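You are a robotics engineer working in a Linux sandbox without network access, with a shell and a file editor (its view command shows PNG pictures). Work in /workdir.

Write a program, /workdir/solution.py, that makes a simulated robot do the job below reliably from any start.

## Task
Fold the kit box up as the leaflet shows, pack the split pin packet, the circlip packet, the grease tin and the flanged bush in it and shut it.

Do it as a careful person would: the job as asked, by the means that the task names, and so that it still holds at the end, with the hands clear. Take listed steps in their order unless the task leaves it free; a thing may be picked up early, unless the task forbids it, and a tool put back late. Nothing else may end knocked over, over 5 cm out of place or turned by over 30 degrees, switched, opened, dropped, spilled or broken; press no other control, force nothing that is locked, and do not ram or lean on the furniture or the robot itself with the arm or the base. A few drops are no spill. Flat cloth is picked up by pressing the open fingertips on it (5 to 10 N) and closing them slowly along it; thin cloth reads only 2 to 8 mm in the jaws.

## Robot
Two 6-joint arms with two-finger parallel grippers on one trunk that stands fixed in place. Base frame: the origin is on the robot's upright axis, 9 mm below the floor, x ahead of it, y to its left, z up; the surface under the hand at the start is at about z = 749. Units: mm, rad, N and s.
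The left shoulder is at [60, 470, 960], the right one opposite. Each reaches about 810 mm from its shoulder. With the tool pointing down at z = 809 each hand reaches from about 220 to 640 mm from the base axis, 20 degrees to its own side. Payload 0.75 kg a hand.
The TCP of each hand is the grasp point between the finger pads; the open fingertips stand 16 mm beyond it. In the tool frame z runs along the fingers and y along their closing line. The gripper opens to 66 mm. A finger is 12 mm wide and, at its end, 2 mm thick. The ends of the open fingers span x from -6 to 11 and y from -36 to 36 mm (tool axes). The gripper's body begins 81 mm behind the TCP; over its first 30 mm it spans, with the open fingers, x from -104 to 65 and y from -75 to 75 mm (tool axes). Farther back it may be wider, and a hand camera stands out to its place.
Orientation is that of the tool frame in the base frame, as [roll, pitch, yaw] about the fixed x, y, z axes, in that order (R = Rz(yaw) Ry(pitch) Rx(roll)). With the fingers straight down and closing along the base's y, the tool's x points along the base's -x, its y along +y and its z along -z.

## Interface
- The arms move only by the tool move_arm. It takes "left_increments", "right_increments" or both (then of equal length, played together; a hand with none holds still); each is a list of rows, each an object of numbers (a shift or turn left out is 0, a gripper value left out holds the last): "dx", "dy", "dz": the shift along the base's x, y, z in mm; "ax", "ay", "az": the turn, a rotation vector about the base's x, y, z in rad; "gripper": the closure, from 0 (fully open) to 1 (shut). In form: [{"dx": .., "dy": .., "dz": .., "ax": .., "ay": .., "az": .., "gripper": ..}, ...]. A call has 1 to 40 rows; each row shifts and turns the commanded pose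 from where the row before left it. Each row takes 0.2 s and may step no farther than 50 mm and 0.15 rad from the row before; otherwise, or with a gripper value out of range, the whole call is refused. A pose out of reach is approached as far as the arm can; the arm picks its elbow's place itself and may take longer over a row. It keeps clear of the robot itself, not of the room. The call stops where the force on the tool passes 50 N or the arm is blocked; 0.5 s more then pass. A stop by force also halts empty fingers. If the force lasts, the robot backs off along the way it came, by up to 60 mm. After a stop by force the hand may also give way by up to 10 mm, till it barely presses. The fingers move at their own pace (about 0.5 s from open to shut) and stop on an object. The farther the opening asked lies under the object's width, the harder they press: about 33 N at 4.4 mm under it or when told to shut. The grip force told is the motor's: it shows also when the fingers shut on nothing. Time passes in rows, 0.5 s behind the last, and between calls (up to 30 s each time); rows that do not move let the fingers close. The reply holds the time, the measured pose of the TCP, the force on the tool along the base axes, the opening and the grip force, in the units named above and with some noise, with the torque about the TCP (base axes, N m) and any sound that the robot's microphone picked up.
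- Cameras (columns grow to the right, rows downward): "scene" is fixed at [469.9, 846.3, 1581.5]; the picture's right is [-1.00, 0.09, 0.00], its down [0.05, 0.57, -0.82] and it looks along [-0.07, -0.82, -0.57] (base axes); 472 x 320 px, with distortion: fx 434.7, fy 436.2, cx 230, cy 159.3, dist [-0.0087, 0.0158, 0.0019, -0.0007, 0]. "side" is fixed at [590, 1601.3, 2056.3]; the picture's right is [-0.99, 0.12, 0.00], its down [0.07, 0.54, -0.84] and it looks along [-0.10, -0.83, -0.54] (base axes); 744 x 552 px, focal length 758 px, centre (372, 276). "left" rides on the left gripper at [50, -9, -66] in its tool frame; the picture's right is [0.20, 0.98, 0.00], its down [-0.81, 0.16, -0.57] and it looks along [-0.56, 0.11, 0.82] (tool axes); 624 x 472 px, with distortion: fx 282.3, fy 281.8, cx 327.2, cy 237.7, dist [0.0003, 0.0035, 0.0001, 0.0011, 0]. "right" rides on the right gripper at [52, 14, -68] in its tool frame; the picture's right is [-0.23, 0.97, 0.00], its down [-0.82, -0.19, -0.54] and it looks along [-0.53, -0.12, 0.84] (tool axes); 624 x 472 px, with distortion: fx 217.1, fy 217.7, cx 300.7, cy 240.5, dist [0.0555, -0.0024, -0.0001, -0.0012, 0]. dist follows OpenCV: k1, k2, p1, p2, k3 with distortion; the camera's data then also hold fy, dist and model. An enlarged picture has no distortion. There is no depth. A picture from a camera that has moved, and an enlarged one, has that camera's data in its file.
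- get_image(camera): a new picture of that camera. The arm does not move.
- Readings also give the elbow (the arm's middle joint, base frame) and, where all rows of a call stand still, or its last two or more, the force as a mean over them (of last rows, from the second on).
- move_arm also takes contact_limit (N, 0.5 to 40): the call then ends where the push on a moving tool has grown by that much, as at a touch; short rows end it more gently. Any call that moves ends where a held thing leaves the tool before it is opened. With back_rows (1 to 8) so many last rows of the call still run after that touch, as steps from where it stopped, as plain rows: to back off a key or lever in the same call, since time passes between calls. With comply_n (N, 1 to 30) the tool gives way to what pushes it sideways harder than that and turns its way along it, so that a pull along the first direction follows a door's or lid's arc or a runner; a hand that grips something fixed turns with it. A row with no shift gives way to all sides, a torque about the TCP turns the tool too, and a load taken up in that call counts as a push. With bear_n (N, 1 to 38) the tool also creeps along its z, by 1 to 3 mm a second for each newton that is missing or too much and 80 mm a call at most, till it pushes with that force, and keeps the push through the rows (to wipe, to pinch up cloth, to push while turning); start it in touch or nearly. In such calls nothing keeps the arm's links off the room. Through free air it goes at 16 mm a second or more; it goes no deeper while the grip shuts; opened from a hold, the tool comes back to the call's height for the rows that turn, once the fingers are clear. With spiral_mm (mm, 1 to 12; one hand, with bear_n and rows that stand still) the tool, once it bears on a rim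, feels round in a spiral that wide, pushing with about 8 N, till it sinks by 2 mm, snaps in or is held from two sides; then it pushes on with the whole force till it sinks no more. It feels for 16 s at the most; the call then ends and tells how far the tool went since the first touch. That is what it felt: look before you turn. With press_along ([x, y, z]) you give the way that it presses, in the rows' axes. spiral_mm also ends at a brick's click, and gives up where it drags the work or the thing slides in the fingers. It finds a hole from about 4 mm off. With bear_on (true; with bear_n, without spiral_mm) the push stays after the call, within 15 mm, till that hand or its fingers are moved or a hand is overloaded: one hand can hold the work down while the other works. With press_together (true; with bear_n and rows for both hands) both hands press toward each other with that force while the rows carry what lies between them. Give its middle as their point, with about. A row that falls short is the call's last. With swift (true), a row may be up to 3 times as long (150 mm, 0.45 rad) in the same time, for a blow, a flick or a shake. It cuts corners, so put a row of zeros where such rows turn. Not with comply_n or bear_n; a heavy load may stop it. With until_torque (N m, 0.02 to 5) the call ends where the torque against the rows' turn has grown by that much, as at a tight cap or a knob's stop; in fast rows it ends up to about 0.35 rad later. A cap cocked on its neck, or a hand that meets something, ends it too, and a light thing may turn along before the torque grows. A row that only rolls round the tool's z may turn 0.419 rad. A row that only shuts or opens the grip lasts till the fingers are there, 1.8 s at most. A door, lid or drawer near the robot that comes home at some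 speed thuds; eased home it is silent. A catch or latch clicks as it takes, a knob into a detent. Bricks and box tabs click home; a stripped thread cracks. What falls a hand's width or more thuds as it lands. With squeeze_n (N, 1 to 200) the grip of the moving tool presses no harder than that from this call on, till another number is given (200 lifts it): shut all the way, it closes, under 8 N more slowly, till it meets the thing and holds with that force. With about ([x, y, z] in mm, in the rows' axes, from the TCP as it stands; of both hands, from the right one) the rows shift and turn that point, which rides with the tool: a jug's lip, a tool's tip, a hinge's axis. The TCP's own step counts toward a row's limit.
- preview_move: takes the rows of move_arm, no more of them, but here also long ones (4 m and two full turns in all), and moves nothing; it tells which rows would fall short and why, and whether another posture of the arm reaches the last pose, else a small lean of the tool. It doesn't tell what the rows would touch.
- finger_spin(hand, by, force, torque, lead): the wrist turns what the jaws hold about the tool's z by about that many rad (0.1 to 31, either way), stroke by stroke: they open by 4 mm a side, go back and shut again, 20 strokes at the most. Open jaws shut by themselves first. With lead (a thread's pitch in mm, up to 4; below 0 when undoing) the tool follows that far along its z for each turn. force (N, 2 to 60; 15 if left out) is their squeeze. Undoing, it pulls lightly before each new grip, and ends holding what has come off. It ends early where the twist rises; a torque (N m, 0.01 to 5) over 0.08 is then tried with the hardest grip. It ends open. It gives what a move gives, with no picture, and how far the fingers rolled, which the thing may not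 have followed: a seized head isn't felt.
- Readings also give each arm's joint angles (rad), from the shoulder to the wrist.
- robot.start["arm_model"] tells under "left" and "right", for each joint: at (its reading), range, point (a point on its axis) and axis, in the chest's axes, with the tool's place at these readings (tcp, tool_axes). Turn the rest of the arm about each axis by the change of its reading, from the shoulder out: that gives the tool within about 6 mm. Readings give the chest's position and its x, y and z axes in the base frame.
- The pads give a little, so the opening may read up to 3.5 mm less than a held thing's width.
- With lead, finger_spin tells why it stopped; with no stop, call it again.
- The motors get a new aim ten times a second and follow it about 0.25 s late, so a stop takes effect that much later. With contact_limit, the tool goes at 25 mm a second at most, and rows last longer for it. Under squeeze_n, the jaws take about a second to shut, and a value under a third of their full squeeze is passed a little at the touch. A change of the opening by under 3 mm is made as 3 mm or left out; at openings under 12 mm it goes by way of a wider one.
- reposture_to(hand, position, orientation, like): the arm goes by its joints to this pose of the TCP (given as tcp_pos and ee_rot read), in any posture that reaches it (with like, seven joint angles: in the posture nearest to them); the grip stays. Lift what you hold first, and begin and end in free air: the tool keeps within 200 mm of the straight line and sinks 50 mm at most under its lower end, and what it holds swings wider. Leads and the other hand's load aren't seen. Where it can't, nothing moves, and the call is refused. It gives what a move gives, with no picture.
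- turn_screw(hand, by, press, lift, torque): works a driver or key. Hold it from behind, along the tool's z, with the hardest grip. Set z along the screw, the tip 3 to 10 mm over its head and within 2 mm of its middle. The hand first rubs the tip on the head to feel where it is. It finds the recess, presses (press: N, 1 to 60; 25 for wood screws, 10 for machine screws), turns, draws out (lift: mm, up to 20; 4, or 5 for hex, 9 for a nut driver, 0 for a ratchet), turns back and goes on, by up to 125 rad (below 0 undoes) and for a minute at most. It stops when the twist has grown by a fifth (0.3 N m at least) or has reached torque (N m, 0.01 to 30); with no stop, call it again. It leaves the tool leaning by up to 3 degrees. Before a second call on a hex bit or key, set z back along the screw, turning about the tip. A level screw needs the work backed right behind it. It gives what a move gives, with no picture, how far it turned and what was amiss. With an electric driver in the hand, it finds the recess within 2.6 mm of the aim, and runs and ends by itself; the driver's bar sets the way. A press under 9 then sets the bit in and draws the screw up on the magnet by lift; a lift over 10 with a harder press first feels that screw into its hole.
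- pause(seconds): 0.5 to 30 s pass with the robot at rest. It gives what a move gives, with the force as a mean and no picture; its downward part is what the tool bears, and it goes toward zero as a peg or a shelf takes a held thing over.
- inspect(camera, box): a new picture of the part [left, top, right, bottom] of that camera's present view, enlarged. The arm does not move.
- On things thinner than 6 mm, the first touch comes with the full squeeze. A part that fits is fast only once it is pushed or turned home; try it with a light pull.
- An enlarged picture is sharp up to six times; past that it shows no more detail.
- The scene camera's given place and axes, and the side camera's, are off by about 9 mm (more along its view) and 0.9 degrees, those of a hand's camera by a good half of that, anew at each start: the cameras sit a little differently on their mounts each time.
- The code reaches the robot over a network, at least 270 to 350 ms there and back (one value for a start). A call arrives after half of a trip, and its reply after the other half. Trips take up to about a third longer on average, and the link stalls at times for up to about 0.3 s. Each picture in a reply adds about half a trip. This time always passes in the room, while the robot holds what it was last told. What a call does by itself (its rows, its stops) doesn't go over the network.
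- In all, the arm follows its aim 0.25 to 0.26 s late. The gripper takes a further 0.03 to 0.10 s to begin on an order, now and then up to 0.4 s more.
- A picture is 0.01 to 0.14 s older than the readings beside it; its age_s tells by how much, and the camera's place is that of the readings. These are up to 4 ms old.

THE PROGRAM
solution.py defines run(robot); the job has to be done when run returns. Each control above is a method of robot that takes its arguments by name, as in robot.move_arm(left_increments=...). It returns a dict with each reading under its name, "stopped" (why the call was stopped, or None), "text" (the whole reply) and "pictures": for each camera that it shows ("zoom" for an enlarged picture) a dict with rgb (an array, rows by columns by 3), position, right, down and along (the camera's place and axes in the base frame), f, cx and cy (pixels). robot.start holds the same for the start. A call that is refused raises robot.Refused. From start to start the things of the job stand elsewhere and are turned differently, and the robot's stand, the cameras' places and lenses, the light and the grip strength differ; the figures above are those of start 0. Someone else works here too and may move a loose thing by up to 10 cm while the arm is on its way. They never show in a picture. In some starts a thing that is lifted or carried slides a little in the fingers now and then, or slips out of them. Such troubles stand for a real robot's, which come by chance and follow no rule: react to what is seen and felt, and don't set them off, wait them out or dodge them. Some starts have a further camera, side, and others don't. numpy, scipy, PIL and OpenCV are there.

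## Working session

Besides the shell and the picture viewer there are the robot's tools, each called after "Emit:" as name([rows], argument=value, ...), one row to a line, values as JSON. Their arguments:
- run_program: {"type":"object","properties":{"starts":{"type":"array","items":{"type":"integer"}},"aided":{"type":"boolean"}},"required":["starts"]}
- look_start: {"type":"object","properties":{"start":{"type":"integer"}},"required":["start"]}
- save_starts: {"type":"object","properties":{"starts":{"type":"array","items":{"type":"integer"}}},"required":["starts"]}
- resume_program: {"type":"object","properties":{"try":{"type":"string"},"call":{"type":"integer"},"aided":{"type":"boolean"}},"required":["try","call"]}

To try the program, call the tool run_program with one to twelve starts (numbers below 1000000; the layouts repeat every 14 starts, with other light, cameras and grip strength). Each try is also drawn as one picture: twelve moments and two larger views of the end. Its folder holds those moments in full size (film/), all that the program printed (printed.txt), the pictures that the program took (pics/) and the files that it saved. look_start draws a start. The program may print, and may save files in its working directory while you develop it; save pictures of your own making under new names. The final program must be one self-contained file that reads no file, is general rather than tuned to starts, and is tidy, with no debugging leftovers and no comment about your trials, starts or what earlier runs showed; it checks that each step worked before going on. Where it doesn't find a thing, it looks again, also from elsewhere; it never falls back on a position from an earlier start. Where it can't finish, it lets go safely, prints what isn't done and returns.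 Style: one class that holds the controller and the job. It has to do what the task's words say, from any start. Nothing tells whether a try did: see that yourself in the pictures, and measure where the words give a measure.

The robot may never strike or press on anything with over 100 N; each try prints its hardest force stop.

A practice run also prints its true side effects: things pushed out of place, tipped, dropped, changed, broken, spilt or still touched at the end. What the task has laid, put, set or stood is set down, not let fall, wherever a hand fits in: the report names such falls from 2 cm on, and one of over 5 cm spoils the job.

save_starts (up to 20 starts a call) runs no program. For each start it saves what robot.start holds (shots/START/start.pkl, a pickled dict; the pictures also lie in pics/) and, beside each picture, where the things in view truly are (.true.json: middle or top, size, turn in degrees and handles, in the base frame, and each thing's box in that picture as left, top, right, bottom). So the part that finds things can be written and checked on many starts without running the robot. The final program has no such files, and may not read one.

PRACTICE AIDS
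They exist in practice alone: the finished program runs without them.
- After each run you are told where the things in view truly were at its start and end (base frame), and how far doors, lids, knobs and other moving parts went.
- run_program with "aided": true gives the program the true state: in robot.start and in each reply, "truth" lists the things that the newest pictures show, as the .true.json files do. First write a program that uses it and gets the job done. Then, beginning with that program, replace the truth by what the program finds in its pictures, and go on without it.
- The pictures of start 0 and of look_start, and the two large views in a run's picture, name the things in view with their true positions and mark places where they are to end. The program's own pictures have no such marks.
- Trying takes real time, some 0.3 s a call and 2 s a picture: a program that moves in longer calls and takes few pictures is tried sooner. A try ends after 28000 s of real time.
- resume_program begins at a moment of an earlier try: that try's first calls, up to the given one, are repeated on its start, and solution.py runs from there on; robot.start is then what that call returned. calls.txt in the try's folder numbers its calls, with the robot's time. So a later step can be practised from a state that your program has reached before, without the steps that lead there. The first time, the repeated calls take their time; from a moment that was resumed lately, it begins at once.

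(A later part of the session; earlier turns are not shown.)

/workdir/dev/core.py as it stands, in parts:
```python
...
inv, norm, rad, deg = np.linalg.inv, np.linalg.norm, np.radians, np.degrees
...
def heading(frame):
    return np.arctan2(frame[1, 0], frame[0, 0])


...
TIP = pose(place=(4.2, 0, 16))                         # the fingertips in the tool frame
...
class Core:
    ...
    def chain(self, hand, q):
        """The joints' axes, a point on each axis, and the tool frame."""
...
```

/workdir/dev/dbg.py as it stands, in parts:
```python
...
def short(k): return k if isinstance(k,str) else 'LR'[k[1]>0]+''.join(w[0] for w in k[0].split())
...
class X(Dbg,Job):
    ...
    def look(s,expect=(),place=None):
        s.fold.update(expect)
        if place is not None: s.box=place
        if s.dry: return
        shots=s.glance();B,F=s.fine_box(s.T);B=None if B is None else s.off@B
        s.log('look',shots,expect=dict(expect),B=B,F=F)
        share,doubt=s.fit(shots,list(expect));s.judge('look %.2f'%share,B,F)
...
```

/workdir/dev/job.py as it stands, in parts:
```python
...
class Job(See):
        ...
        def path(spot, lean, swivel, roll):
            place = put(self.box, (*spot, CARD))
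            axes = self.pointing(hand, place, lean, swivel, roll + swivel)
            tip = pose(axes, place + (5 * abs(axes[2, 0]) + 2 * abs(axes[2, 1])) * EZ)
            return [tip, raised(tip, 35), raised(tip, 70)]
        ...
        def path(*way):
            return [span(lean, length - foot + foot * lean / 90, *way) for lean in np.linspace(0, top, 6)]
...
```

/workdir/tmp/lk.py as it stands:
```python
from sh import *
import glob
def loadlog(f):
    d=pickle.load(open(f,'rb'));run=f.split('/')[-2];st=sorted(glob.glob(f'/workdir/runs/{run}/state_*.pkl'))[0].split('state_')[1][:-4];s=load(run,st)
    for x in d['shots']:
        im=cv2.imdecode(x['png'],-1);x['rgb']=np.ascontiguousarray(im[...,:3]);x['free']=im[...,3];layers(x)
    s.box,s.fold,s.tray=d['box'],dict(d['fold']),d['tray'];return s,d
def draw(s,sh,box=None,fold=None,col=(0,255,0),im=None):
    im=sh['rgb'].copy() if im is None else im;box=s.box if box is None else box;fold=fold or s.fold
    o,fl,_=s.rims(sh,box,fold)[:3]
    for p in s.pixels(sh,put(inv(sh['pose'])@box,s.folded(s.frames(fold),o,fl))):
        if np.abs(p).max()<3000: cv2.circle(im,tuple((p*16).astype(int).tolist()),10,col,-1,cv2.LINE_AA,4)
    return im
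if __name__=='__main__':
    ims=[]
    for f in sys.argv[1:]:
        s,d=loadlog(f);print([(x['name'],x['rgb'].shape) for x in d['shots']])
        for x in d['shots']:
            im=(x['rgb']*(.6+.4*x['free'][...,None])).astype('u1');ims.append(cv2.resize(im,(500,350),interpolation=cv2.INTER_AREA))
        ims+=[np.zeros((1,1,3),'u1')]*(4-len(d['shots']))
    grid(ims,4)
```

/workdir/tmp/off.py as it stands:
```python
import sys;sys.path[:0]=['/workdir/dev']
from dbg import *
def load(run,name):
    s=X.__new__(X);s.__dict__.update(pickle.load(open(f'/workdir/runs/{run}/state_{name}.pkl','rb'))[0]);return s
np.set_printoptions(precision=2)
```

```bash
cd /workdir; for s in 127 129 134 138; do echo "=== $s"; awk '/STEP 6/{f=1} f' runs/076_start$s/full.txt | cut -c1-170 | head -34; done
```

```text
=== 127
STEP 6 crease the front wall t=708 call 339
   choose r (1, 25, -10) card 13
[352] down: box[-1 0 0] y-0 t0 | r [ 24.1 -144.6 2.8] e[-0.9 0.1 0.1] F[ 4 2 20] w66 g0
[354] caught: box[-1 -2 0] y-0 t0 | r [ 24. -145.7 2.5] e[-1. -1. -0.2] F[ 3 0 28] w62 g12
[355] prised: box[-3 1 0] y1 t0 inner=12 top=12 | r [ 24.8 -140. 12.8] e[-0.2 2.4 -1.3] F[-2 -9 26] w60 g9
[356] prised: box[-4 4 0] y2 t0 inner=38 top=20 | r [ 24.8 -127.9 23.8] e[-0.2 5.8 -2.4] F[-1 -7 31] w55 g4
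[364] look 0.64 BAD inner 9/16: box[0 1 0] y0 t0 inner=16 top=6
   choose l (-80, 35, 10, 20) limits 18
   choose r ((0, -88), 45, 60, 0) thing 11
crease the front wall: a move fell short (stopped in row 3 (right hand): the force on the tool passed its limit at 55 N (the readings are from after the stop); the comman
[376] look 0.69 BAD top 12/6 BAD inner 9/16: box[0 0 0] y-0 t0
   choose r (0, 0)  18
[395] review: box[0 0 0] y-0 t0
STEP 6 crease the front wall t=804 call 395
   choose r (1, 0, 0) card 5
[401] down: box[-3 -3 2] y-0 t1 front=-4 inner=3 top=0 | r [ -2.9 -143. 5.5] e[-2.9 1.7 4.1] F[ 3 3 22] w65 g0
[403] caught: box[-3 -1 2] y-0 t1 | r [ -2.8 -145.2 4.6] e[-2.8 -0.5 3.1] F[ 0 2 26] w57 g0
[404] prised: box[2 8 0] y-0 t0 front=-0 inner=9 top=4 | r [ 3.4 -135.6 10.1] e[ 3.4 6.8 -3.2] F[-1 -6 18] w53 g0
[405] prised: box[2 9 0] y-0 t0 | r [ 2.3 -127.3 20.5] e[ 2.3 6.5 -5.1] F[ 0 -8 25] w51 g0
[413] look 0.67: box[0 0 0] y-0 t0
STEP 6 crease the front wall t=840 call 413
   choose r (1, 0, 0) card 3
[419] down: box[0 0 0] y-0 t0 | r [ 0.7 -144.2 1.6] e[ 0.7 0.5 -0.5] F[ 2 2 17] w66 g0
[421] caught: box[ 0 -2 0] y-0 t0 | r [ 0.4 -143.7 1.7] e[ 0.4 1.1 -0.5] F[-1 0 28] w60 g8
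[422] prised: box[1 3 0] y1 t0 inner=26 top=12 | r [ 3.6 -136.6 11.1] e[ 3.6 5.9 -2.3] F[ 0 -6 19] w58 g9
[423] prised: box[1 4 0] y1 t0 inner=51 top=21 | r [ 2.5 -125.9 21.1] e[ 2.5 7.9 -4.6] F[ 5 -4 32] w52 g0
[431] look 0.60 BAD inner 10/24 BAD top 20/7: box[0 0 0] y-0 t0 inner=24 top=7
   choose l (-80, 40, 0, 20) thing 12
   choose r ((15, -88), 45, 60, 0) card 5
   choose l (-60, 40, 0, 20) limits 14
   choose r ((15, -88), 45, 60, 0) thing 1
   choose l (-60, 35, 10, 20) limits 16
   choose r ((0, -88), 45, 60, 0) thing 10
crease the front wall: a move fell short (left hand out of reach, approached as far as the arm can)
=== 129
STEP 6 crease the front wall t=590 call 281
   move to [ 374. -212.] -155 [4, (5, 6), (6, -1)]
   choose r (('side', -1), 0, 1, 0) limits 17
[295] carried: box[0 2 1] y-5 t1 | r [-103.8 12.2 31.6] e[-1.2 -0.1 2.4] F[-6 0 -2] w2 g19
[300] look 0.68: box[-1 1 0] y0 t0
   choose r (1, 0, -10) card 14
[304] down: box[-2 0 0] y-1 t0 | r [ -2.6 -143.2 3. ] e[-2.6 1.6 0.3] F[ 2 0 14] w66 g0
[306] caught: box[-2 0 0] y0 t0 | r [ -2.7 -144.2 2.8] e[-2.7 0.5 0.2] F[ 4 1 28] w61 g10
[307] prised: box[-6 5 0] y2 t0 inner=12 top=12 | r [ -1.8 -136.8 12.9] e[-1.8 5.6 -1.2] F[-2 -8 27] w60 g8
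[308] prised: box[-8 7 0] y3 t0 inner=33 top=25 | r [ -1.8 -125. 23.9] e[-1.8 8.7 -2.3] F[ 1 -6 33] w56 g6
[316] look 0.67 BAD inner 7/14: box[0 0 0] y0 t0 inner=14 top=8
   choose l (-80, 30, 0, 20) card 8
   choose r ((15, -94), 45, -30, 0) card -4
   choose l (-60, 30, 10, 10) thing 9
   choose r ((0, -88), 45, 60, 0) thing 5
   choose l (-60, 30, 10, 0) thing 7
   choose r ((0, -88), 45, 60, 0) thing 9
   choose l (-80, 30, 10, 20) thing 8
   choose r ((15, -88), 45, 60, 0) card 4
[324] under: box[0 0 0] y0 t0 inner=20 top=13 | l [ -59.9 -122.8 24.6] e[ 0.1 -0.4 -1.4] F[ 1 -6 1] w66 g0
crease the front wall: a move fell short (stopped in row 11 (right hand): the force on the tool passed its limit at 52 N (the readings are from after the stop); the comma
[332] look 0.63 BAD inner 8/15: box[0 0 0] y-0 t0 inner=15 top=18
   choose r (0, 0)  18
[351] review: box[0 0 0] y-0 t0
STEP 7 lock the front wall t=725 call 351
   move to [ 398. -176.] -165 [2, (10, 0), (11, -1), (12, -3), (13, 3), (13, -3), (13, -3)]
   choose r (('side', 1), 0, -1, 30)  18
[358] carried: box[-47 -21 0] y-8 t0 Rs=83 | r [ 57. -40.6 34.7] e[-13.8 1.8 5.6] F[ 6 2 15] w2 g20
[363] look 0.66: box[-1 0 0] y-0 t0 Rs=81
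   move to [ 398. -176.] -165 [2, (10, 0), (11, -1), (12, -3), (13, 3), (13, -3), (13, -3)]
   choose r (('side', 1), 40, 1, 0)  18
[370] carried: box[ 9 -3 0] y-0 t0 | r [114.3 40.5 29.6] e[-5.5 4. 0.5] F[-3 -1 0] w2 g20
[375] look 0.63: box[0 0 0] y0 t0
   choose r (-1, 55, 10, 0) thing 6
=== 134
STEP 6 crease the front wall t=612 call 298
   choose r (1, 0, -10) card 13
[311] down: box[0 0 0] y-1 t0 | r [ -2.7 -145.9 3.6] e[-2.7 -1.2 1. ] F[ 1 0 12] w66 g0
[313] caught: box[-1 -1 0] y-1 t0 | r [ -3. -143.9 3.6] e[-3. 0.9 0.9] F[ 4 2 24] w61 g10
[314] prised: box[-1 -1 0] y-1 t0 inner=12 top=12 | r [ -2.9 -141.6 13.6] e[-2.9 0.9 -0.6] F[ -5 -12 19] w60 g9
[315] prised: box[0 0 0] y0 t0 inner=44 top=16 | r [ -2.6 -130.9 24.9] e[-2.6 2.9 -1.3] F[ -6 -12 26] w55 g4
[323] look 0.59: box[-1 1 0] y0 t0 inner=20 top=4
   choose l (-80, 30, 10, 20) wrist 13
   choose r ((15, -88), 45, 60, 0) thing 4
   choose l (-80, 35, 0, 20) wrist 11
   choose r ((15, -88), 45, 60, 0) thing 0
   choose l (-80, 30, 0, 10) card 10
   choose r ((15, -88), 45, 60, 0) card 6
   choose l (-60, 30, 10, -10) thing 12
   choose r ((0, -88), 45, 60, 0) thing 9
crease the front wall: a move fell short (stopped in row 4 (right hand): the force on the tool passed its limit at 53 N (the readings are from after the stop); the comman
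[334] look 0.67: box[0 1 0] y0 t0
   choose r (0, 0)  18
[350] review: box[0 0 0] y0 t0
STEP 6 crease the front wall t=708 call 350
   choose r (1, 0, 0) card 4
[356] down: box[0 0 0] y0 t0 | r [ 1.3 -144. 2.8] e[1.3 0.7 1.3] F[ 2 2 20] w65 g0
[358] caught: box[0 0 0] y0 t0 | r [ 1.4 -145.9 2.5] e[ 1.4 -1.2 1.1] F[ 1 0 26] w60 g6
[359] prised: box[0 0 0] y0 t0 inner=32 top=11 | r [ 2. -140.7 12.5] e[ 2. 1.8 -0.8] F[-3 -9 24] w52 g0
[360] prised: box[0 0 0] y0 t0 inner=51 top=19 | r [ 2.6 -133.2 22.6] e[ 2.6 0.5 -3. ] F[-1 -8 31] w51 g0
[368] look 0.64 BAD inner 11/24 BAD top 17/5: box[0 0 0] y0 t0 inner=24 top=5
STEP 6 crease the front wall t=746 call 368
   choose r (1, 0, 0) card 4
[371] down: box[0 0 0] y0 t0 | r [ 1.7 -143.7 2.6] e[1.7 1.1 0.4] F[ 2 1 17] w65 g1
[373] caught: box[0 0 0] y0 t0 | r [ 1.5 -140.3 2.6] e[1.5 4.4 0.5] F[ 3 2 32] w59 g2
[374] prised: box[0 0 0] y0 t0 inner=38 top=13 | r [ 1.7 -136.1 12.1] e[ 1.7 6.4 -1.2] F[ 1 -5 28] w53 g0
[375] prised: box[0 0 0] y0 t0 inner=57 top=19 | r [ 2.1 -128.4 22.8] e[ 2.1 5.3 -2.8] F[ 4 -3 36] w51 g0
[383] look 0.62 BAD inner 17/28 BAD top 17/6: box[0 1 0] y0 t0 inner=28 top=6
STEP 6 crease the front wall t=776 call 383
=== 138
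STEP 6 crease the front wall t=583 call 281
   choose r (1, 0, -10) card 12
[293] down: box[ 0 -1 0] y0 t0 | r [ -2.2 -144.9 2.3] e[-2.2 -0.1 -0.4] F[0 0 8] w66 g0
[295] caught: box[-1 -2 0] y0 t0 | r [ -2.4 -145.6 2.2] e[-2.4 -0.9 -0.5] F[-1 -1 23] w60 g7
[296] prised: box[-3 4 0] y2 t0 inner=12 top=12 | r [ 1. -137.1 12. ] e[ 1. 5.4 -2.1] F[-3 -7 24] w58 g10
[297] prised: box[-4 6 0] y3 t0 inner=38 top=19 | r [ 1.1 -126.9 23.1] e[ 1.1 6.9 -3.1] F[ 0 -7 29] w55 g2
[305] look 0.64 BAD inner 8/15 BAD top 12/5: box[-1 0 0] y-0 t0 inner=15 top=5
   choose l (-80, 30, 10, 10) limits 16
   choose r ((0, -88), 45, 60, 0) card 9
[317] under: box[-1 0 0] y-0 t0 inner=22 top=10 | l [ -80.6 -123.7 24.3] e[-0.6 -1.3 -1.7] F[-1 -6 1] w66 g0
[318] top: box[-1 0 0] y-0 t0 inner=39 top=44 | l [ -80.1 -102.7 48.7] e[-0.1 -0.6 -5.4] F[ 0 -10 -4] w66 g0
[325] look 0.53 BAD top 48/21: box[0 0 0] y0 t0 inner=19 top=21
STEP 7 lock the front wall t=664 call 325
   move to [ 374. -152.] -155 [-1, (12, -1), (12, -2), (13, -2), (13, 1), (13, 2), (13, -3)]
   choose r (('side', 1), 0, -1, 30) card 16
[334] carried: box[-30 -71 0] y-13 t0 Rs=78 | r [ 74.6 -93.5 29.9] e[-2.2 -0.8 1. ] F[2 0 1] w2 g20
[339] look 0.59: box[0 0 0] y-0 t0
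   choose r (-1, 55, 0, 0) thing 3
   choose l (-80, 30, 0, 0) thing -1
   choose r ((20, 40), 15, 30, 180) wrist 13
   choose l (-80, 35, 0, 0) thing -3
   choose r ((20, 10), 25, 60, 180) thing 13
   choose l (-80, 30, 10, 0) thing -1
   choose r ((20, 10), 25, 60, 180) card 18
   choose l (-80, 35, 10, 0) thing -3
   choose r ((20, 10), 25, 60, 180) card 18
[350] front: box[0 0 0] y-0 t0 front=23 inner=35 top=50 | l [-83.8 -83.6 64.5] e[-3.8 0.6 2.3] F[ 0 -9 1] w66 g0
[351] front: box[-1 1 0] y-0 t0 Lfe=105 Rfe=109 front=93 top=44 | l [-84.5 -11.6 77.3] e[-4.5 1.8 14.1] F[ 1 -14 14] w66 g0
[352] eased: box[-1 1 0] y-0 t0 Rs=80 | l [-84.6 -11.4 77. ] e[-4.6 4. 13.8] F[-2 2 7] w66 g0
[358] look 0.50 BAD Lfe 80/105 BAD inner 20/35 BAD top 62/46 BAD Rfe 82/109: box[0 0 0] y0 t0 top=46
   choose r (-1, 55, 0, 0) thing -2
[363] hook: box[-5 -1 0] y0 t0 Lfe=93 Ls=87 Rfe=93 Rs=87 front=91 inner=87 top=61 | r [ 54.9 -58. 17.8] e[-0.1 -1.5 3.3] F[-1 -2 8] w36 g1
[365] hook: box[-7 10 0] y-2 t0 Lfe=90 Rfe=90 inner=118 | r [ 52. -61.5 15.4] e[-3. 5. 2.9] F[4 3 8] w10 g33
[370] look 0.62 BAD inner 112/120 BAD top 78/59: box[-1 1 0] y-0 t0 inner=120 top=59
```

```bash
cd /workdir; for s in 129 138; do echo "=== $s"; awk '/STEP 7/{f=1} f' runs/076_start$s/full.txt | grep -v choose | cut -c1-170 | sed -n '6,32p'; done; echo; awk '/STEP 6/{f=1} f' runs/075_start117/full.txt | grep -v choose | cut -c1-170 | head -30
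```

```text
=== 129
[370] carried: box[ 9 -3 0] y-0 t0 | r [114.3 40.5 29.6] e[-5.5 4. 0.5] F[-3 -1 0] w2 g20
[375] look 0.63: box[0 0 0] y0 t0
[387] front: box[-1 1 0] y0 t0 front=24 inner=31 top=45 | l [-85.3 -88.1 68.8] e[-5.3 2. 3.1] F[ 0 -7 2] w66 g1
[388] front: box[-3 2 0] y-1 t0 Lfe=104 Ls=79 Rfe=105 Rs=79 front=93 top=41 | l [-86.5 -18.8 89.1] e[-6.5 1.3 12. ] F[ 4 -12 12] w65 g0
[389] eased: box[-3 2 0] y-1 t0 | l [-86.4 -19.1 90.1] e[-6.4 3. 12.9] F[-4 4 3] w65 g0
[395] look 0.53 BAD inner 9/30 BAD Lfe 77/104 BAD top 62/42 BAD Rfe 90/104: box[-1 1 0] y-1 t0
[402] hook: box[ 0 10 0] y0 t0 Lfe=91 Ls=86 Rfe=91 Rs=86 front=90 inner=109 | r [ 71.6 -49.1 18.5] e[1.6 7.4 4. ] F[ 0 -1 5] w35 g3
[404] hook: box[-2 13 0] y0 t0 inner=122 top=57 | r [ 69.6 -57.3 17.3] e[-0.4 9.2 4.8] F[2 3 7] w11 g33
[409] look 0.62 BAD Rfe 98/90 BAD inner 110/121 BAD top 77/59: box[0 0 0] y1 t0
[416] ridge: box[0 0 0] y1 t0 Ls=88 Rs=88 inner=118 top=61 | l [-68.4 -49.4 51.4] e[ 2. -0.9 0.1] F[-3 6 22] w0 g0
  SOUND 417 heard: click, click
[417] ridge: box[ 1 -1 2] y1 t2 Lfe=90 Rfe=90 inner=100 top=81 | l [-68.2 -50.5 49.4] e[ 2.1 -2. -1.9] F[-5 8 32] w0 g0
[418] ridge: box[ 1 -1 2] y1 t2 inner=93 top=86 | l [-68.1 -50.9 48.7] e[ 2.2 -2.4 -2.6] F[-3 7 29] w0 g0
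[425] look 0.58 BAD Rfe 80/90: box[-1 0 0] y0 t0 inner=88 top=91
STEP 8 fold the right wing t=897 call 425
[436] down: box[-1 0 0] y0 t0 | r [111.9 199.6 2.6] e[ 3.1 -1.4 0.7] F[ 5 0 24] w66 g0
[438] caught: box[-1 0 0] y0 t0 | r [116.4 200.1 1.6] e[ 7.6 -0.9 -0.2] F[ 7 -1 43] w57 g3
[439] prised: box[-12 4 0] y-1 t0 Rw=15 | r [100.9 202.8 7.3] e[-5.7 1.8 -3.1] F[10 -2 32] w48 g9
[440] prised: box[-21 6 0] y-1 t0 Rw=39 | r [ 91. 203.7 14.4] e[-9.5 2.7 -4.8] F[13 -4 47] w46 g8
[448] look 0.67: box[0 0 0] y-0 t0 Rw=17
STEP 8 fold the right wing t=942 call 448
[454] down: box[0 0 0] y-0 t0 | r [110.3 201. 2.4] e[1.6 0. 0.9] F[ 2 0 20] w66 g1
[456] caught: box[0 0 0] y-0 t0 | r [114.5 201.3 1.6] e[5.7 0.3 0.2] F[ 5 -1 30] w56 g3
[457] prised: box[-9 4 0] y-0 t0 Rw=34 | r [102.1 204.7 7.8] e[-4.5 3.7 -2.6] F[ 9 -3 26] w47 g10
[458] prised: box[-18 8 0] y-1 t0 Rw=60 | r [ 91.8 207.4 14.5] e[-8.7 6.4 -4.7] F[12 -4 36] w44 g8
[466] look 0.60: box[0 0 0] y0 t0 Rw=30
[474] pinched: box[-1 4 0] y0 t0 Rw=83 | r [ 99.3 204.3 25.1] e[ 0.6 3.3 -1.9] F[3 0 0] w2 g33
=== 138
[351] front: box[-1 1 0] y-0 t0 Lfe=105 Rfe=109 front=93 top=44 | l [-84.5 -11.6 77.3] e[-4.5 1.8 14.1] F[ 1 -14 14] w66 g0
[352] eased: box[-1 1 0] y-0 t0 Rs=80 | l [-84.6 -11.4 77. ] e[-4.6 4. 13.8] F[-2 2 7] w66 g0
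[358] look 0.50 BAD Lfe 80/105 BAD inner 20/35 BAD top 62/46 BAD Rfe 82/109: box[0 0 0] y0 t0 top=46
[363] hook: box[-5 -1 0] y0 t0 Lfe=93 Ls=87 Rfe=93 Rs=87 front=91 inner=87 top=61 | r [ 54.9 -58. 17.8] e[-0.1 -1.5 3.3] F[-1 -2 8] w36 g1
[365] hook: box[-7 10 0] y-2 t0 Lfe=90 Rfe=90 inner=118 | r [ 52. -61.5 15.4] e[-3. 5. 2.9] F[4 3 8] w10 g33
[370] look 0.62 BAD inner 112/120 BAD top 78/59: box[-1 1 0] y-0 t0 inner=120 top=59
[374] ridge: box[-1 0 0] y-0 t0 | l [-65.5 -50.1 54.5] e[-0.2 -0.8 0.5] F[ 0 -3 27] w0 g0
[375] ridge: box[-1 0 0] y-0 t0 | l [-65.7 -50.1 54.5] e[-0.3 -0.9 0.5] F[ 0 1 37] w0 g0
[376] ridge: box[-1 0 0] y-0 t0 Ls=88 Rs=88 front=88 inner=84 top=80 | l [-65.5 -50.9 52.6] e[-0.1 -1.7 -1.4] F[ 0 3 29] w0 g0
[383] look 0.55 BAD inner 86/66 BAD top 34/45: box[0 1 0] y-0 t0 Lfe=83 Ls=83 Rfe=83 Rs=83 front=54 inner=66 top=45
STEP 7 lock the front wall t=816 call 383
   move to [ 398. -116.] -170 [5, (8, 3), (9, -2), (9, 3), (9, 3), (9, 6)]
[393] carried: box[-26 -39 0] y-12 t0 Rfe=81 Rs=81 top=43 | r [ 85. -21.9 29.2] e[-0.2 0.9 0.1] F[3 1 0] w2 g18
[398] look 0.53 BAD inner 85/65 BAD top 33/43: box[0 0 0] y0 t0
[406] front: box[0 0 0] y0 t0 Lfe=104 Rfe=108 Rs=84 front=76 inner=60 top=47 | l [-80.7 -46. 77.5] e[-0.7 12.9 31.6] F[-2 1 10] w65 g0
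[407] front: box[0 0 0] y0 t0 Lfe=89 Rfe=120 Rs=91 front=85 inner=55 top=52 | l [-80.7 -38.1 76.2] e[-0.7 12.4 28.6] F[-4 4 11] w65 g0
[413] look 0.63 BAD inner 45/57 BAD top 63/52 BAD Rfe 83/120: box[0 0 0] y0 t0
lock the front wall: a move fell short (stopped in row 19 (right hand): the force on the tool passed its limit at 60 N (the readings are from after the stop); the command
[426] look 0.11 BADPOSE [ 5.7 -14.2] 5.5 BAD inner 40/72 BAD top 63/41 BAD Lbe 8/80: box[-11 16 41] y-7 t23 Rfe=88 Rs=84 back=2 inner=72 top=41
[445] review BADPOSE [-516.4 283.8] 16.3 BAD Lbe 8/79 BAD Rbe -0/79 BAD back 51/-4 BAD inner 94/68 BAD top 75/41: box[ 415 -413 -8] y-16 t16 Lfe=81 Rs=81 back=-4 inner=68
STEP 2 fold the right back ear t=967 call 445
   move to [ 374. -128.] -170 [-26, (20, 0), (21, 0), (24, 0), (25, 0), (25, 0), (26, 0)]
fold the right back ear: the right hand has no hold
[456] look 0.11 BADPOSE [-527.4 197.4] -12.1 BAD Lbe 7/79 BAD Ls 23/82 BAD Rbe 0/79 BAD back 63/-4 BAD inner 94/68: box[554 -81 -8] y12 t16
[471] review BADPOSE [-726.3 268.3] 22.3 BAD Lbe 7/79 BAD Rbe 0/79 BAD Ls 12/82 BAD inner 8/68 BAD lid 16/-3 BAD Rs 16/81 BAD top 0/41: box[ 569 -520 -9] y-22 t16
STEP 0 fold the right side t=1040 call 471
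   move to [ 374. -188.] -160 [-99, (164, 3), (168, 17)]

STEP 6 crease the front wall t=645
MARK 6 319
[331] down: box[0 0 0] y0 t0 | r [ -1.6 -145.7 2.6] e[-1.6 -1. 4.8] F[10 7 27] w64 g0
[333] caught: box[0 0 0] y0 t0 | r [ -1.6 -149.1 1.7] e[-1.6 -4.4 4. ] F[ 9 6 36] w57 g0
[334] prised: box[0 0 0] y0 t0 | r [ -0.2 -148.8 10.5] e[-0.2 -5.8 1.1] F[ -7 -10 23] w52 g0
[335] prised: box[0 0 0] y0 t0 | r [ 0.1 -141.5 21.7] e[ 0.1 -6.5 -0.5] F[ -5 -11 27] w50 g0
[343] look 0.57: box[1 0 0] y0 t0 front=-0
[349] down: box[1 0 0] y0 t0 | r [ -0.4 -144.4 2.8] e[-0.4 0.3 2.3] F[ 8 5 21] w64 g0
[351] caught: box[1 0 0] y0 t0 | r [ -0.6 -147.7 2.5] e[-0.6 -3. 2. ] F[ 5 2 33] w58 g0
[352] prised: box[1 0 0] y0 t0 | r [ 0.6 -143.9 11.1] e[ 0.6 -1.1 -0.9] F[ -4 -11 24] w52 g0
[353] prised: box[1 0 0] y0 t0 | r [ 1.5 -135.6 21.8] e[ 1.5 -1.2 -2.5] F[ -6 -12 27] w50 g0
[361] look 0.55: box[1 0 0] y-0 t0
[364] down: box[1 0 0] y-0 t0 | r [ 0.8 -145.1 2.8] e[ 0.8 -0.4 2.2] F[ 3 2 19] w64 g0
[366] caught: box[ 1 -1 0] y-0 t0 | r [ 0.7 -147.9 2.3] e[ 0.7 -3.2 1.7] F[ 1 2 35] w59 g0
[367] prised: box[ 1 -1 0] y-0 t0 | r [ 2. -143.7 11.4] e[ 2. -0.9 -0.7] F[-2 -9 25] w54 g0
[368] prised: box[ 1 -1 0] y-0 t0 | r [ 2.7 -134.8 21.9] e[ 2.7 -0.3 -2.5] F[ -1 -10 29] w50 g0
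[376] look 0.58: box[1 0 0] y-0 t0
[381] down: box[1 0 0] y-0 t0 | r [ -2.7 -145.8 2.6] e[-2.7 -1.1 1.5] F[ 1 2 18] w64 g0
[383] caught: box[1 0 0] y-0 t0 | r [ -2.7 -146.4 2.5] e[-2.7 -1.7 1.4] F[ 5 4 26] w59 g2
[384] prised: box[1 0 0] y-0 t0 inner=12 top=12 | r [ -2.5 -143.3 12.1] e[-2.5 -0.6 -0.5] F[ -7 -12 21] w55 g7
[385] prised: box[1 0 0] y-0 t0 inner=-1 top=10 | r [ -0.5 -132.8 22. ] e[-0.5 1.5 -2.8] F[ -6 -10 27] w50 g0
[393] look 0.60: box[0 0 0] y1 t0
[403] under: box[0 0 0] y1 t0 inner=5 top=20 | l [ -81.8 -127.3 25.9] e[-1.8 -3.2 -2.5] F[ 0 -6 1] w66 g0
[404] top: box[0 0 0] y1 t0 inner=11 top=70 | l [ -82.4 -105.1 52.2] e[-2.4 -1.1 -3.9] F[ 0 -8 -2] w66 g0
[411] look 0.59: box[0 0 0] y0 t0 inner=1 top=34
STEP 7 lock the front wall t=815
MARK 7 411
[427] front: box[-2 1 0] y-1 t0 front=22 inner=5 top=57 | l [-81.3 -98.3 72.4] e[-1.3 0.1 1.5] F[ 1 -6 1] w66 g0
[428] front: box[-2 1 0] y-1 t0 Lfe=109 Rfe=111 front=93 inner=13 top=59 | l [-81.9 -19.3 90.2] e[-1.9 0.3 9.5] F[ 1 -18 14] w66 g0
[434] look 0.54 BAD inner -4/11 BAD Lfe 79/111 BAD top 79/66 BAD Rfe 79/112: box[1 0 0] y0 t0 Lfe=111 inner=11 top=66
```

```bash
cd /workdir; cat > tmp/fo.py <<'E'
import sys,pickle,glob;sys.path[:0]=['/workdir/dev']
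from dbg import *
for run in sorted(glob.glob('runs/076_start*')):
    st=sorted(glob.glob(run+'/state_*.pkl'))
    if not st: continue
    s=X.__new__(X);s.__dict__.update(pickle.load(open(st[0],'rb'))[0])
    f=open(run+'/lag.pkl','rb');L_=[]
    while 1:
        try: L_.append(pickle.load(f))
        except EOFError: break
    for r in L_:
        if r['p'][2]<-29:
            ax,pt,T=s.chain(r['h'],r['q']);J=np.cross(ax,(T@TIP)[:3,3]-pt)*1e-3
            F=np.linalg.lstsq(J,r['t'],rcond=None)[0]
            print(run[-3:],r['n'],r['h'][0],r['q'].round(1),'F',F.round(),'tq',(J@r['p']).round(1),'e',(r['e']*1e3).round())
E
python3 tmp/fo.py | head -24
```

```text
126 318 r [ 0.4  0.7  1.7  0.7  1.1 -2.4] F [-6. -3. 45.] tq [ 0.  11.4  4.1 -2.4 -3.2 -0. ] e [  5. -55. -20.  58.  56.  18.]
126 385 r [0.4 0.6 1.8 0.5 0.9 1. ] F [-2.  0. 39.] tq [ 0.  12.1  5.4 -1.6 -1.4 -0. ] e [  7. -60. -28.  22.  30.  13.]
126 447 r [0.4 0.6 1.8 0.5 0.9 1. ] F [ 2.  2. 40.] tq [ 0.  12.   5.4 -1.6 -1.3 -0. ] e [  8. -61. -18.  28.  18.  26.]
126 510 r [0.5 0.5 1.9 0.4 0.6 1.6] F [-1. -2. 36.] tq [ 0.  12.3  6.4 -0.9  0.3 -0. ] e [  5. -63. -32. -11.  13.  26.]
126 572 r [ 0.6  0.6  1.8 -0.   0.7  1.6] F [ 2.  0. 36.] tq [ 0.  12.8  6.5  0.   0.2 -0. ] e [  9. -64. -20. -16.  -1.  22.]
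127 369 r [ 0.5  0.6  2.1  1.2  0.8 -2.4] F [-6. -2. 48.] tq [ 0.  10.8  4.5 -1.9 -3.5 -0. ] e [ -0. -56. -20.  30.  53.  24.]
127 437 r [ 0.5  0.6  2.1  1.3  0.8 -2.4] F [ 0.  6. 34.] tq [ 0.  11.   4.6 -1.9 -3.6 -0. ] e [ -5. -60.   2.  77.  48. -21.]
127 497 r [0.4 0.5 1.9 0.3 0.7 1.3] F [-2. -1. 37.] tq [ 0.  11.6  5.6 -0.9 -0.5  0. ] e [ 28. -67. -19. -36.   0.  68.]
128 320 r [ 0.6  0.6  1.9  1.2  0.9 -2.3] F [-4. -2. 46.] tq [ 0.  12.5  5.7 -2.4 -3.1 -0. ] e [  2. -69. -19.  50.  48.  36.]
128 354 r [0.7 0.5 2.  0.3 0.5 2.3] F [-5. -5. 42.] tq [ 0.  12.4  6.7 -0.6  1.   0. ] e [  6. -65. -22. -10.   2.  40.]
129 321 r [ 0.5  0.7  1.9  1.3  0.8 -2.3] F [-4. -1. 44.] tq [ 0.  12.5  5.5 -2.3 -3.4 -0. ] e [ -2. -66. -22.  38.  54.  36.]
129 381 r [0.6 0.6 1.9 0.4 0.7 1.8] F [-2. -0. 36.] tq [ 0.  12.6  6.2 -1.1 -0.1  0. ] e [  27.  -57.  -59. -106.   58.  146.]
132 397 r [ 0.4  0.7  1.8  0.7  1.1 -2.3] F [-7. -2. 47.] tq [ 0.  11.6  4.7 -2.3 -2.6 -0. ] e [  7. -60. -15.  47.  45.  12.]
132 483 r [0.4 0.6 1.9 0.5 0.9 0.9] F [-4. -0. 32.] tq [ 0.  11.3  4.9 -1.7 -1.8  0. ] e [ 23. -63. -23. -12.  29.  39.]
132 547 r [0.4 0.5 1.9 0.4 0.8 1.1] F [-5. -2. 41.] tq [ 0.  11.4  5.2 -1.2 -1.1  0. ] e [ -3. -54. -29.  16.  30.  -3.]
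132 611 r [0.4 0.6 1.8 0.  0.8 1.5] F [-3. -2. 38.] tq [ 0.  12.2  5.9 -0.2 -0.4  0. ] e [ -8. -60. -25.  21.  18. -21.]
132 675 r [0.4 0.5 1.9 0.4 0.8 1.1] F [-4. -2. 39.] tq [ 0.  11.2  5.1 -1.2 -1.1  0. ] e [ -2. -61. -11.  27.  20.  -9.]
134 401 r [0.6 0.4 2.1 0.4 0.6 1.6] F [-4. -2. 38.] tq [ 0.  11.2  5.7 -0.9 -0.1  0. ] e [ 14. -63. -29. -27.  16.  62.]
134 467 r [0.7 0.4 2.1 0.3 0.4 2.3] F [-1. -2. 34.] tq [ 0.  12.   6.5 -0.6  1.   0. ] e [ 13. -68. -16. -32.  -5.  64.]
134 517 r [0.7 0.4 2.1 0.3 0.4 2.3] F [-2. -4. 39.] tq [ 0.  12.   6.6 -0.6  1.   0. ] e [ 11. -69. -14. -37. -11.  66.]
138 311 r [ 0.5  0.7  2.   1.2  0.8 -2.4] F [-5. -3. 44.] tq [ 0.  12.   5.  -2.  -3.2 -0. ] e [ -4. -62. -18.  32.  51.  19.]
138 344 r [0.6 0.5 2.  0.3 0.4 2.3] F [-1. -2. 31.] tq [ 0.  12.5  6.6 -0.5  1.2 -0. ] e [ 11. -63. -29. -51.   5.  73.]
138 403 r [0.8 0.6 1.8 0.3 0.5 2.4] F [ 0.  0. 30.] tq [ 0.  14.   7.4 -0.6  1.3 -0. ] e [  9. -71. -27. -22.  -7.  52.]
139 369 r [ 0.5  0.5  2.1 -0.   0.6  1. ] F [-1. -1. 32.] tq [ 0.  10.5  4.7 -0.  -0.3  0. ] e [  1. -52. -12.  -8.  12.  14.]
```

```bash
cd /workdir; awk '/STEP 8/{f=1} f' runs/076_start129/full.txt | cut -c1-170 | sed -n '1,2p;14,44p'; cat runs/076_start136/full.txt | cut -c1-200 | head -8; cat tmp/dry.py
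```

```text
STEP 8 fold the right wing t=897 call 425
   choose r (1, 14, 0)  18
[466] look 0.60: box[0 0 0] y0 t0 Rw=30
   choose r (1, 14, 0, 5) wrist 15
[474] pinched: box[-1 4 0] y0 t0 Rw=83 | r [ 99.3 204.3 25.1] e[ 0.6 3.3 -1.9] F[3 0 0] w2 g33
[475] bent: box[-7 12 0] y-1 t0 Rw=137 | r [ 75.8 211.8 16.2] e[-2.2 10.8 -2.4] F[ 3 -3 13] w2 g33
[477] flat: box[-15 7 0] y4 t0 Rw=74 | r [ 63. 204.3 2.7] e[ 6. 3.3 -7.6] F[1 0 2] w33 g0
[483] look 0.68: box[0 0 0] y-0 t0
STEP 8 fold the right wing t=1008 call 483
   choose r (1, 14, 0, 10) limits 10
[491] pinched: box[2 2 0] y-0 t0 Rw=80 | r [103.1 202.1 24.5] e[ 2.5 1.1 -0.5] F[ 3 -2 2] w2 g33
[492] bent: box[-10 20 0] y-1 t0 Rw=137 | r [ 77.7 218.8 16. ] e[-1.6 17.8 -1.4] F[ 5 -2 8] w3 g33
[494] flat: box[-19 14 0] y4 t0 Rw=76 | r [ 68.9 204.7 2.3] e[10.2 3.7 -7.5] F[2 0 1] w33 g0
[500] look 0.58: box[0 0 0] y0 t0
STEP 8 fold the right wing t=1042 call 500
   move to [ 338. -128.] -150 [-2, (8, 18)]
   choose r ('front', 0, 1, 0)  18
[507] carried: box[ 116 -112 2] y10 t1 inner=90 | r [ 128. -180.4 31.7] e[-1.2 5.9 2.2] F[-4 -3 -2] w9 g23
[512] look 0.59: box[0 0 0] y0 t0 top=89
   move to [ 338. -128.] -150 [-2, (8, 18)]
   choose r (('side', -1), 0, 1, 0)  18
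[519] carried: box[-6 -7 2] y1 t1 | r [-107.9 -10.1 28.7] e[-2.7 0.7 -0.8] F[5 1 1] w2 g20
[524] look 0.55: box[-1 1 0] y-0 t0
   choose r (1, 14, 0, 5) limits 18
[532] pinched: box[3 1 0] y-0 t0 Rw=84 | r [102.4 202.3 23.9] e[ 3.8 1.3 -1.3] F[ 3 -2 3] w2 g33
[533] bent: box[-6 3 0] y-1 t0 Rw=140 | r [ 79.8 203.1 14.8] e[ 0.5 2.1 -2.7] F[ 1 0 24] w2 g33
[535] flat: box[-17 -2 0] y2 t0 Rw=80 | r [ 67.8 201.6 3.6] e[ 9.2 0.6 -6.3] F[2 0 2] w35 g0
[541] look 0.60: box[0 0 0] y-0 t0
FAILED fold the right wing
blank scene 0.87
calibration 18 [3.2 2.2 1.8 1.5 2.2 2.  1.  1.1 1.7 2.  1.5 1.  1.9 1.1 1.  0.8 1.2 2.1]
STEP 0 fold the right side t=116 call 64
fold the right side: the right hand has no room {'thing': 49, 'platform': 1}
[71] look 0.82: box[0 1 0] y-0 t0
   choose r (0, 0)  18
[82] review: box[0 1 0] y-0 t0
STEP 0 fold the right side t=142 call 82
from map import *
LAY=pickle.load(open('/workdir/tmp/layouts.pkl','rb'))
f=lambda P:'(%d,%d,%d)'%(*P[:2,3],round(deg(heading(P))))
def setup(i):
    l=LAY[i];s=fresh(0,0,0,{});s.box,s.tray,s.leaflet=l['box'],l['tray'],l['leaflet']
    yaw=np.angle(sum(np.exp(1j*heading(x)) for x in(s.box,s.tray,s.leaflet)))
    s.edge=pose(rz(yaw),put(s.box,(0,-178,0)));s.map_things();s.packed={}
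    s.parts=sorted([dict(frame=pose(rz(rad(w+90)),(*c[:2],s.box[2,3]+3.5)),sides=np.sort(z[:2]),round=k>1) for k,(c,w,z) in enumerate(l['parts'])],key=lambda p:(not p['round'],-p['sides'][1]));return s
FROM=int(os.environ.get('FROM',0));TO=int(os.environ.get('TO',99))
def job(i):
    s=setup(i);t=time.time();o=f'{i} {f(s.box)}:';steps=s.steps()
    if FROM: s.fold.update({6:F2,7:{**F2,'top':27,'inner':12},8:F3}[FROM])
    for k,st in list(enumerate(steps))[FROM:TO]:
        target=s.best_place(steps[k:]);tag=''.join(w[0] for w in st[0].replace('fold the ','').replace(' the','').split())
        try:
            if s.apart(target,s.box)>=12:
                o+=' ->%s%s'%(f(target),str(s.tried[1:]).replace(' ',''))+('!%d'%c if (c:=max(s.crowding(np.array([blend(s.box,target,a) for a in(.25,.5,.75,1)]),0)))>0 else '');s.relocate(target)
            s.spare=18;st[1](s);o+=' %s%d'%(tag[:3].rstrip('1234'),s.spare)
            if tag[0]=='p':
                k=len(s.packed);o+=s.ferry(s.parts[0],k,HANDS)[0][0];s.packed[k]=dict(s.parts.pop(0),frame=s.box@pose(place=(*SLOTS[k],3)));s.map_things()
        except RuntimeError as e: o+=f' {tag} FAIL {e}';break
    return o+' %ds'%(time.time()-t)
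if __name__=='__main__':
    with Pool(2) as p:
        for o in p.imap(job,[int(a) for a in sys.argv[1:]] or range(14)): print(o,flush=True)
```

```bash
cd /workdir
cat > tmp/loc.py <<'E'
import sys,pickle,glob;sys.path[:0]=['/workdir/dev']
from dbg import *
LAY=pickle.load(open('/workdir/tmp/layouts.pkl','rb'))
f=lambda P:'(%d,%d,%d)'%(*P[:2,3],round(deg(heading(P))))
for run in sorted(glob.glob('runs/%s_start*'%sys.argv[1])):
    st=sorted(glob.glob(run+'/state_*.pkl'),key=lambda x:(len(x),x))
    if not st: continue
    d=pickle.load(open(st[0],'rb'))[0];n=int(run.split('start')[1]);l=LAY[n%14]
    print(n,n%14,*[k+f(d[k])+f(l[k]) for k in('box','tray','leaflet')])
E
python3 tmp/loc.py 076; ls runs/076_start136/pics | head -40 | tr '\n' ' '; cat tmp/map.py | head -30
```

```text
126 0 box(267,-139,-137)(269,-138,-136) tray(503,7,-134)(506,17,-134) leaflet(368,-552,-148)(368,-560,-148)
127 1 box(300,-208,-141)(300,-205,-140) tray(457,17,-147)(453,21,-146) leaflet(312,-608,-158)(312,-600,-158)
128 2 box(295,-84,-145)(290,-85,-145) tray(469,141,-133)(470,144,-133) leaflet(504,-504,-138)(488,-544,-138)
129 3 box(310,-147,-94)(308,-150,-95) tray(348,126,-79)(354,123,-80) leaflet(688,-400,-105)(680,-400,-102)
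132 6 box(306,-195,-141)(302,-199,-142) tray(464,16,-134)(469,11,-135) leaflet(328,-608,-138)(304,-600,-138)
134 8 box(343,-178,-128)(341,-181,-128) tray(475,86,-125)(479,78,-125) leaflet(552,-480,-135)(560,-480,-135)
136 10 box(376,-286,-97)(372,-288,-97) tray(356,-241,174)(373,54,-100) leaflet(656,-560,-110)(656,-560,-110)
138 12 box(310,-127,-106)(314,-124,-106) tray(428,157,-92)(431,165,-92) leaflet(672,-272,-95)(664,-264,-98)
139 13 box(367,-282,-101)(362,-285,-101) tray(405,0,-93)(405,-4,-95) leaflet(680,-416,-105)(672,-424,-102)
000_left.json 000_left.png 000_right.json 000_right.png 000_scene.json 000_scene.png 000_side.json 000_side.png 001_left.json 001_left.png 002_right.json 002_right.png 004_right.json 004_right.png 005_scene.json 005_scene.png 006_side.json 006_side.png 010_right.json 010_right.png 014_right.json 014_right.png 018_right.json 018_right.png 022_right.json 022_right.png 026_right.json 026_right.png 030_right.json 030_right.png 034_right.json 034_right.png 037_right.json 037_right.png 041_right.json 041_right.png 047_left.json 047_left.png 051_left.json 051_left.png import os;os.environ['OMP_NUM_THREADS']=os.environ['OPENBLAS_NUM_THREADS']='1'
import sys,time,copy;sys.path[:0]=['/workdir/tmp']
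from off import *
from multiprocessing import Pool
base=load('074_start103','cal');base.dry=True
def fresh(x,y,yaw,fold):
    s=copy.copy(base)
    for k in('goal','push','width','fold'): setattr(s,k,dict(getattr(base,k)))
    s.zero={h:np.zeros(6) for h in HANDS}
    s.box=pose(rz(rad(yaw)),(x,y,738));s.fold.update(fold);return s
F1={('side',1):80,('side',-1):80};EARS=[(e,k) for e in('back ear','front ear') for k in(1,-1)]
F2={**F1,**{e:80 for e in EARS}};F3={**F2,'front':90,'top':85,'inner':95,('front ear',1):90,('front ear',-1):90}
F4={**F3,('wing',1):97,('wing',-1):97};F5={**F4,'back':38,'lid':5,'flap':46}
def hold(s): s.press(L,s.lean_on({(-100,y,50.7):abs(y-10)/10 for y in (-25,-10,10,30)},15,68),0,18)
STEPS=dict(
 Rs=({},lambda s:s.fold_side(1)),Ls=({('side',1):80},lambda s:s.fold_side(-1)),
 **{short(e):(F1,lambda s,e=e:s.fold_ear(e)) for e in EARS},
 ptop=(F2,lambda s:s.prise('top',54.1,costs((-85,-25,0,25,85),.02),-6,48)),
 ctop=({**F2,'top':8,'inner':9},lambda s:s.crease_top()),
 push=({**F2,'top':27,'inner':12},lambda s:s.push_front()),
 hook=({**F2,'top':27,'inner':12},lambda s:(s.push_front(),s.hook())),
 hold=(F3,hold),
 Rw=(F3,lambda s:s.fold_tuck(('wing',1),40.8,costs((0,14,28),.1,14))),Lw=(F3,lambda s:s.fold_tuck(('wing',-1),40.8,costs((0,14,28),.1,14))),
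 back=(F4,lambda s:(hold(s),s.raise_back())),
 lower=(F5,lambda s:s.lower_lid()),tuck=(F5,lambda s:(s.lower_lid(),s.tuck(),s.press_lid())))
def one(a):
    name,x,y,yaw=a;s=fresh(x,y,yaw,STEPS[name][0])
    try: STEPS[name][1](s);return str(min(9,int(s.spare/2)))
    except RuntimeError as e:
        e=str(e);return 'T' if 'hands' in e else {'room':'lr','way':'wW','reach':'cC'}[[k for k in('room','way','reach') if k in e][0]]['right' in e]
```

```bash
cd /workdir; cat tmp/ev.py; cat tmp/off.py; ls runs/076_start1{26,29,32,34,38,39}/log_*look* | wc -l
```

```text
import os;os.environ['OMP_NUM_THREADS']=os.environ['OPENBLAS_NUM_THREADS']='1'
from lk import *
from multiprocessing import Pool
cv2.setNumThreads(1)
def prep(f):
    s,d=loadlog(f)
    if os.environ.get('NOSIDE'): d['shots']=[x for x in d['shots'] if x['name']!='side']
    for x in d['shots']:
        if x['name'] not in HANDS and '/075' in f:
            L=put(inv(x['pose']),PLATFORM);L[:,2]=np.maximum(L[:,2],3);cv2.fillConvexPoly(x['free'],cv2.convexHull(np.clip(s.pixels(x,L),-2e4,2e4).astype('i4')),0)
    return s,d
def one(f):
    s,d=prep(f);t=time.time();g=dict(s.fold);share,doubt=s.fit(d['shots'],list(d['expect']));t=time.time()-t
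    e=None if d['B'] is None else s.apart(d['B'],s.box)
    return f,share,e,{k:(s.fold[k],v,g[k],k in d['expect'],doubt[k]) for k,v in d['F'].items()},t
if __name__=='__main__':
    fs=sys.argv[1:];LIM=float(os.environ.get('LIM',6))
    with Pool(2) as p: R=p.map(one,fs,1)
    n=0
    for f,share,e,F,t in R:
        bad=[f"{short(k)}{'*'*c} {a:.0f}/{v:.0f}(g{g:.0f})" for k,(a,v,g,c,db) in F.items() if abs(a-v)>LIM];n+=len(bad)
        if bad or (e or 0)>3: print(f.split('start')[1].replace('/log_',' ')[:-9],'%.2f'%share,'e%.0f'%(e or 0),*bad)
    print('bad',n,'of',sum(len(r[3]) for r in R),'time %.1f'%np.mean([r[4] for r in R]),'share',np.percentile([r[1] for r in R],[5,50]).round(2),'pose',np.percentile([r[2] for r in R if r[2]],[50,90]))
import sys;sys.path[:0]=['/workdir/dev']
from dbg import *
def load(run,name):
    s=X.__new__(X);s.__dict__.update(pickle.load(open(f'/workdir/runs/{run}/state_{name}.pkl','rb'))[0]);return s
np.set_printoptions(precision=2)
178
```

```bash
cd /workdir; cat > tmp/ev2.py <<'E'
from ev import *
import glob
fs=[f for f in sorted(glob.glob('/workdir/runs/07[56]_start*/log_*look.pkl')) if pickle.load(open(f,'rb'))['expect'].get('front')==88]
with Pool(2) as p:
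    for f,share,e,F,t in p.map(one,fs,1):
        print(f[-21:-9],'%.2f'%share,*['%s %.0f/%.0f'%(short(k),F[k][0],F[k][1]) for k in('front','top','inner') if k in F],[x['name'][:2] for x in pickle.load(open(f,'rb'))['shots']])
E
cd tmp; python3 ev2.py
```

```text
117/log_0434 0.56 front 92/92 top 65/66 inner 15/11 ['sc', 'si', 'le', 'ri']
117/log_0472 0.55 front 92/92 top 68/65 inner 16/19 ['sc', 'si', 'le', 'ri']
126/log_0397 0.60 front 88/91 top 66/26 inner 24/62 ['sc', 'si', 'le', 'ri']
126/log_0459 0.66 front 87/91 top 68/24 inner 32/75 ['sc', 'si', 'le', 'ri']
126/log_0523 0.63 front 88/92 top 56/26 inner 45/76 ['sc', 'si', 'le', 'ri']
126/log_0586 0.53 front 70/72 top 75/20 inner 16/84 ['sc', 'si', 'le', 'ri']
127/log_0509 0.64 front -0/0 top 10/7 ['sc', 'si', 'ri']
129/log_0395 0.53 front 93/93 top 62/42 inner 9/30 ['sc', 'si', 'le', 'ri']
132/log_0496 0.61 front 98/99 top 50/40 inner 20/28 ['sc', 'si', 'le', 'ri']
132/log_0561 0.59 front 96/97 top 49/42 inner 23/26 ['sc', 'si', 'le', 'ri']
132/log_0625 0.57 front 99/99 top 45/43 inner 25/25 ['sc', 'si', 'le', 'ri']
132/log_0688 0.58 front 98/98 top 47/43 inner 24/26 ['sc', 'si', 'le', 'ri']
134/log_0415 0.59 front 88/92 top 50/16 inner 25/57 ['sc', 'si', 'le', 'ri']
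134/log_0479 0.49 front 91/91 top 75/16 inner 25/86 ['sc', 'si', 'le', 'ri']
134/log_0530 0.59 front 92/91 top 0/19 inner 10/102 ['sc', 'si', 'le', 'ri']
138/log_0358 0.50 front 92/92 top 62/46 inner 20/35 ['sc', 'si', 'le', 'ri']
138/log_0413 0.63 front 85/84 top 63/52 inner 45/57 ['sc', 'si', 'le', 'ri']
139/log_0382 0.61 front 89/91 top 55/21 inner 23/55 ['sc', 'si', 'le', 'ri']
139/log_0437 0.61 front 45/91 top 69/18 inner 21/84 ['sc', 'si', 'le', 'ri']
139/log_0486 0.56 front 90/91 top 90/18 inner 22/86 ['sc', 'si', 'le', 'ri']
139/log_0547 0.56 front 88/91 top 89/18 inner 30/82 ['sc', 'si', 'le', 'ri']
```

```bash
cd /workdir; grep -h "fell short" runs/076_start*/full.txt | cut -d'(' -f2- | sed 's/[0-9]\+/N/g' | sort | uniq -c | cut -c1-600; awk '/STEP 6/{f=1} f' runs/076_start127/full.txt | cut -c1-170 | sed -n '34,50p'
```

```text
      4 left hand out of reach, approached as far as the arm can)
     21 stopped in row N (right hand): the force on the tool passed its limit at N N (the readings are from after the stop); the commanded pose is now the measured one)
crease the front wall: a move fell short (left hand out of reach, approached as far as the arm can)
letting go: a move fell short (left hand out of reach, approached as far as the arm can)
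letting go: a move fell short (left hand out of reach, approached as far as the arm can)
[444] look 0.65 BAD top 20/7 BAD inner 11/24: box[0 0 0] y-1 t0
   choose r (0, 0)  18
[463] review: box[0 0 0] y-1 t0
STEP 6 crease the front wall t=931 call 463
   choose r (1, 0, 0) card 5
[469] down: box[0 0 0] y-1 t0 | r [ 1.9 -141.5 2.1] e[1.9 3.3 0.3] F[ 2 1 14] w66 g0
[471] caught: box[0 0 0] y-1 t0 | r [ 2. -144.3 1.6] e[ 2. 0.4 -0.2] F[-3 -2 27] w58 g0
[472] prised: box[3 8 0] y-1 t0 inner=29 top=11 | r [ 4.4 -133.6 10.3] e[ 4.4 8.9 -3.1] F[-1 -7 17] w53 g0
[473] prised: box[3 8 0] y-1 t0 inner=46 top=20 | r [ 4.1 -126.1 20.5] e[ 4.1 7.6 -5.1] F[ 2 -5 30] w51 g0
[481] look 0.63 BAD inner 10/24 BAD top 21/7: box[1 1 0] y-0 t0 inner=24 top=7
STEP 7 lock the front wall t=968 call 481
   move to [ 386. -248.] -125 [-4, (27, -99), (28, 4), (28, 9)]
   choose r (('side', -1), 0, 1, 0) thing 18
[486] carried: box[-35 -1 0] y31 t0 | r [-125.4 -55.4 29.9] e[-6.2 2.1 0.6] F[5 2 3] w2 g20
```

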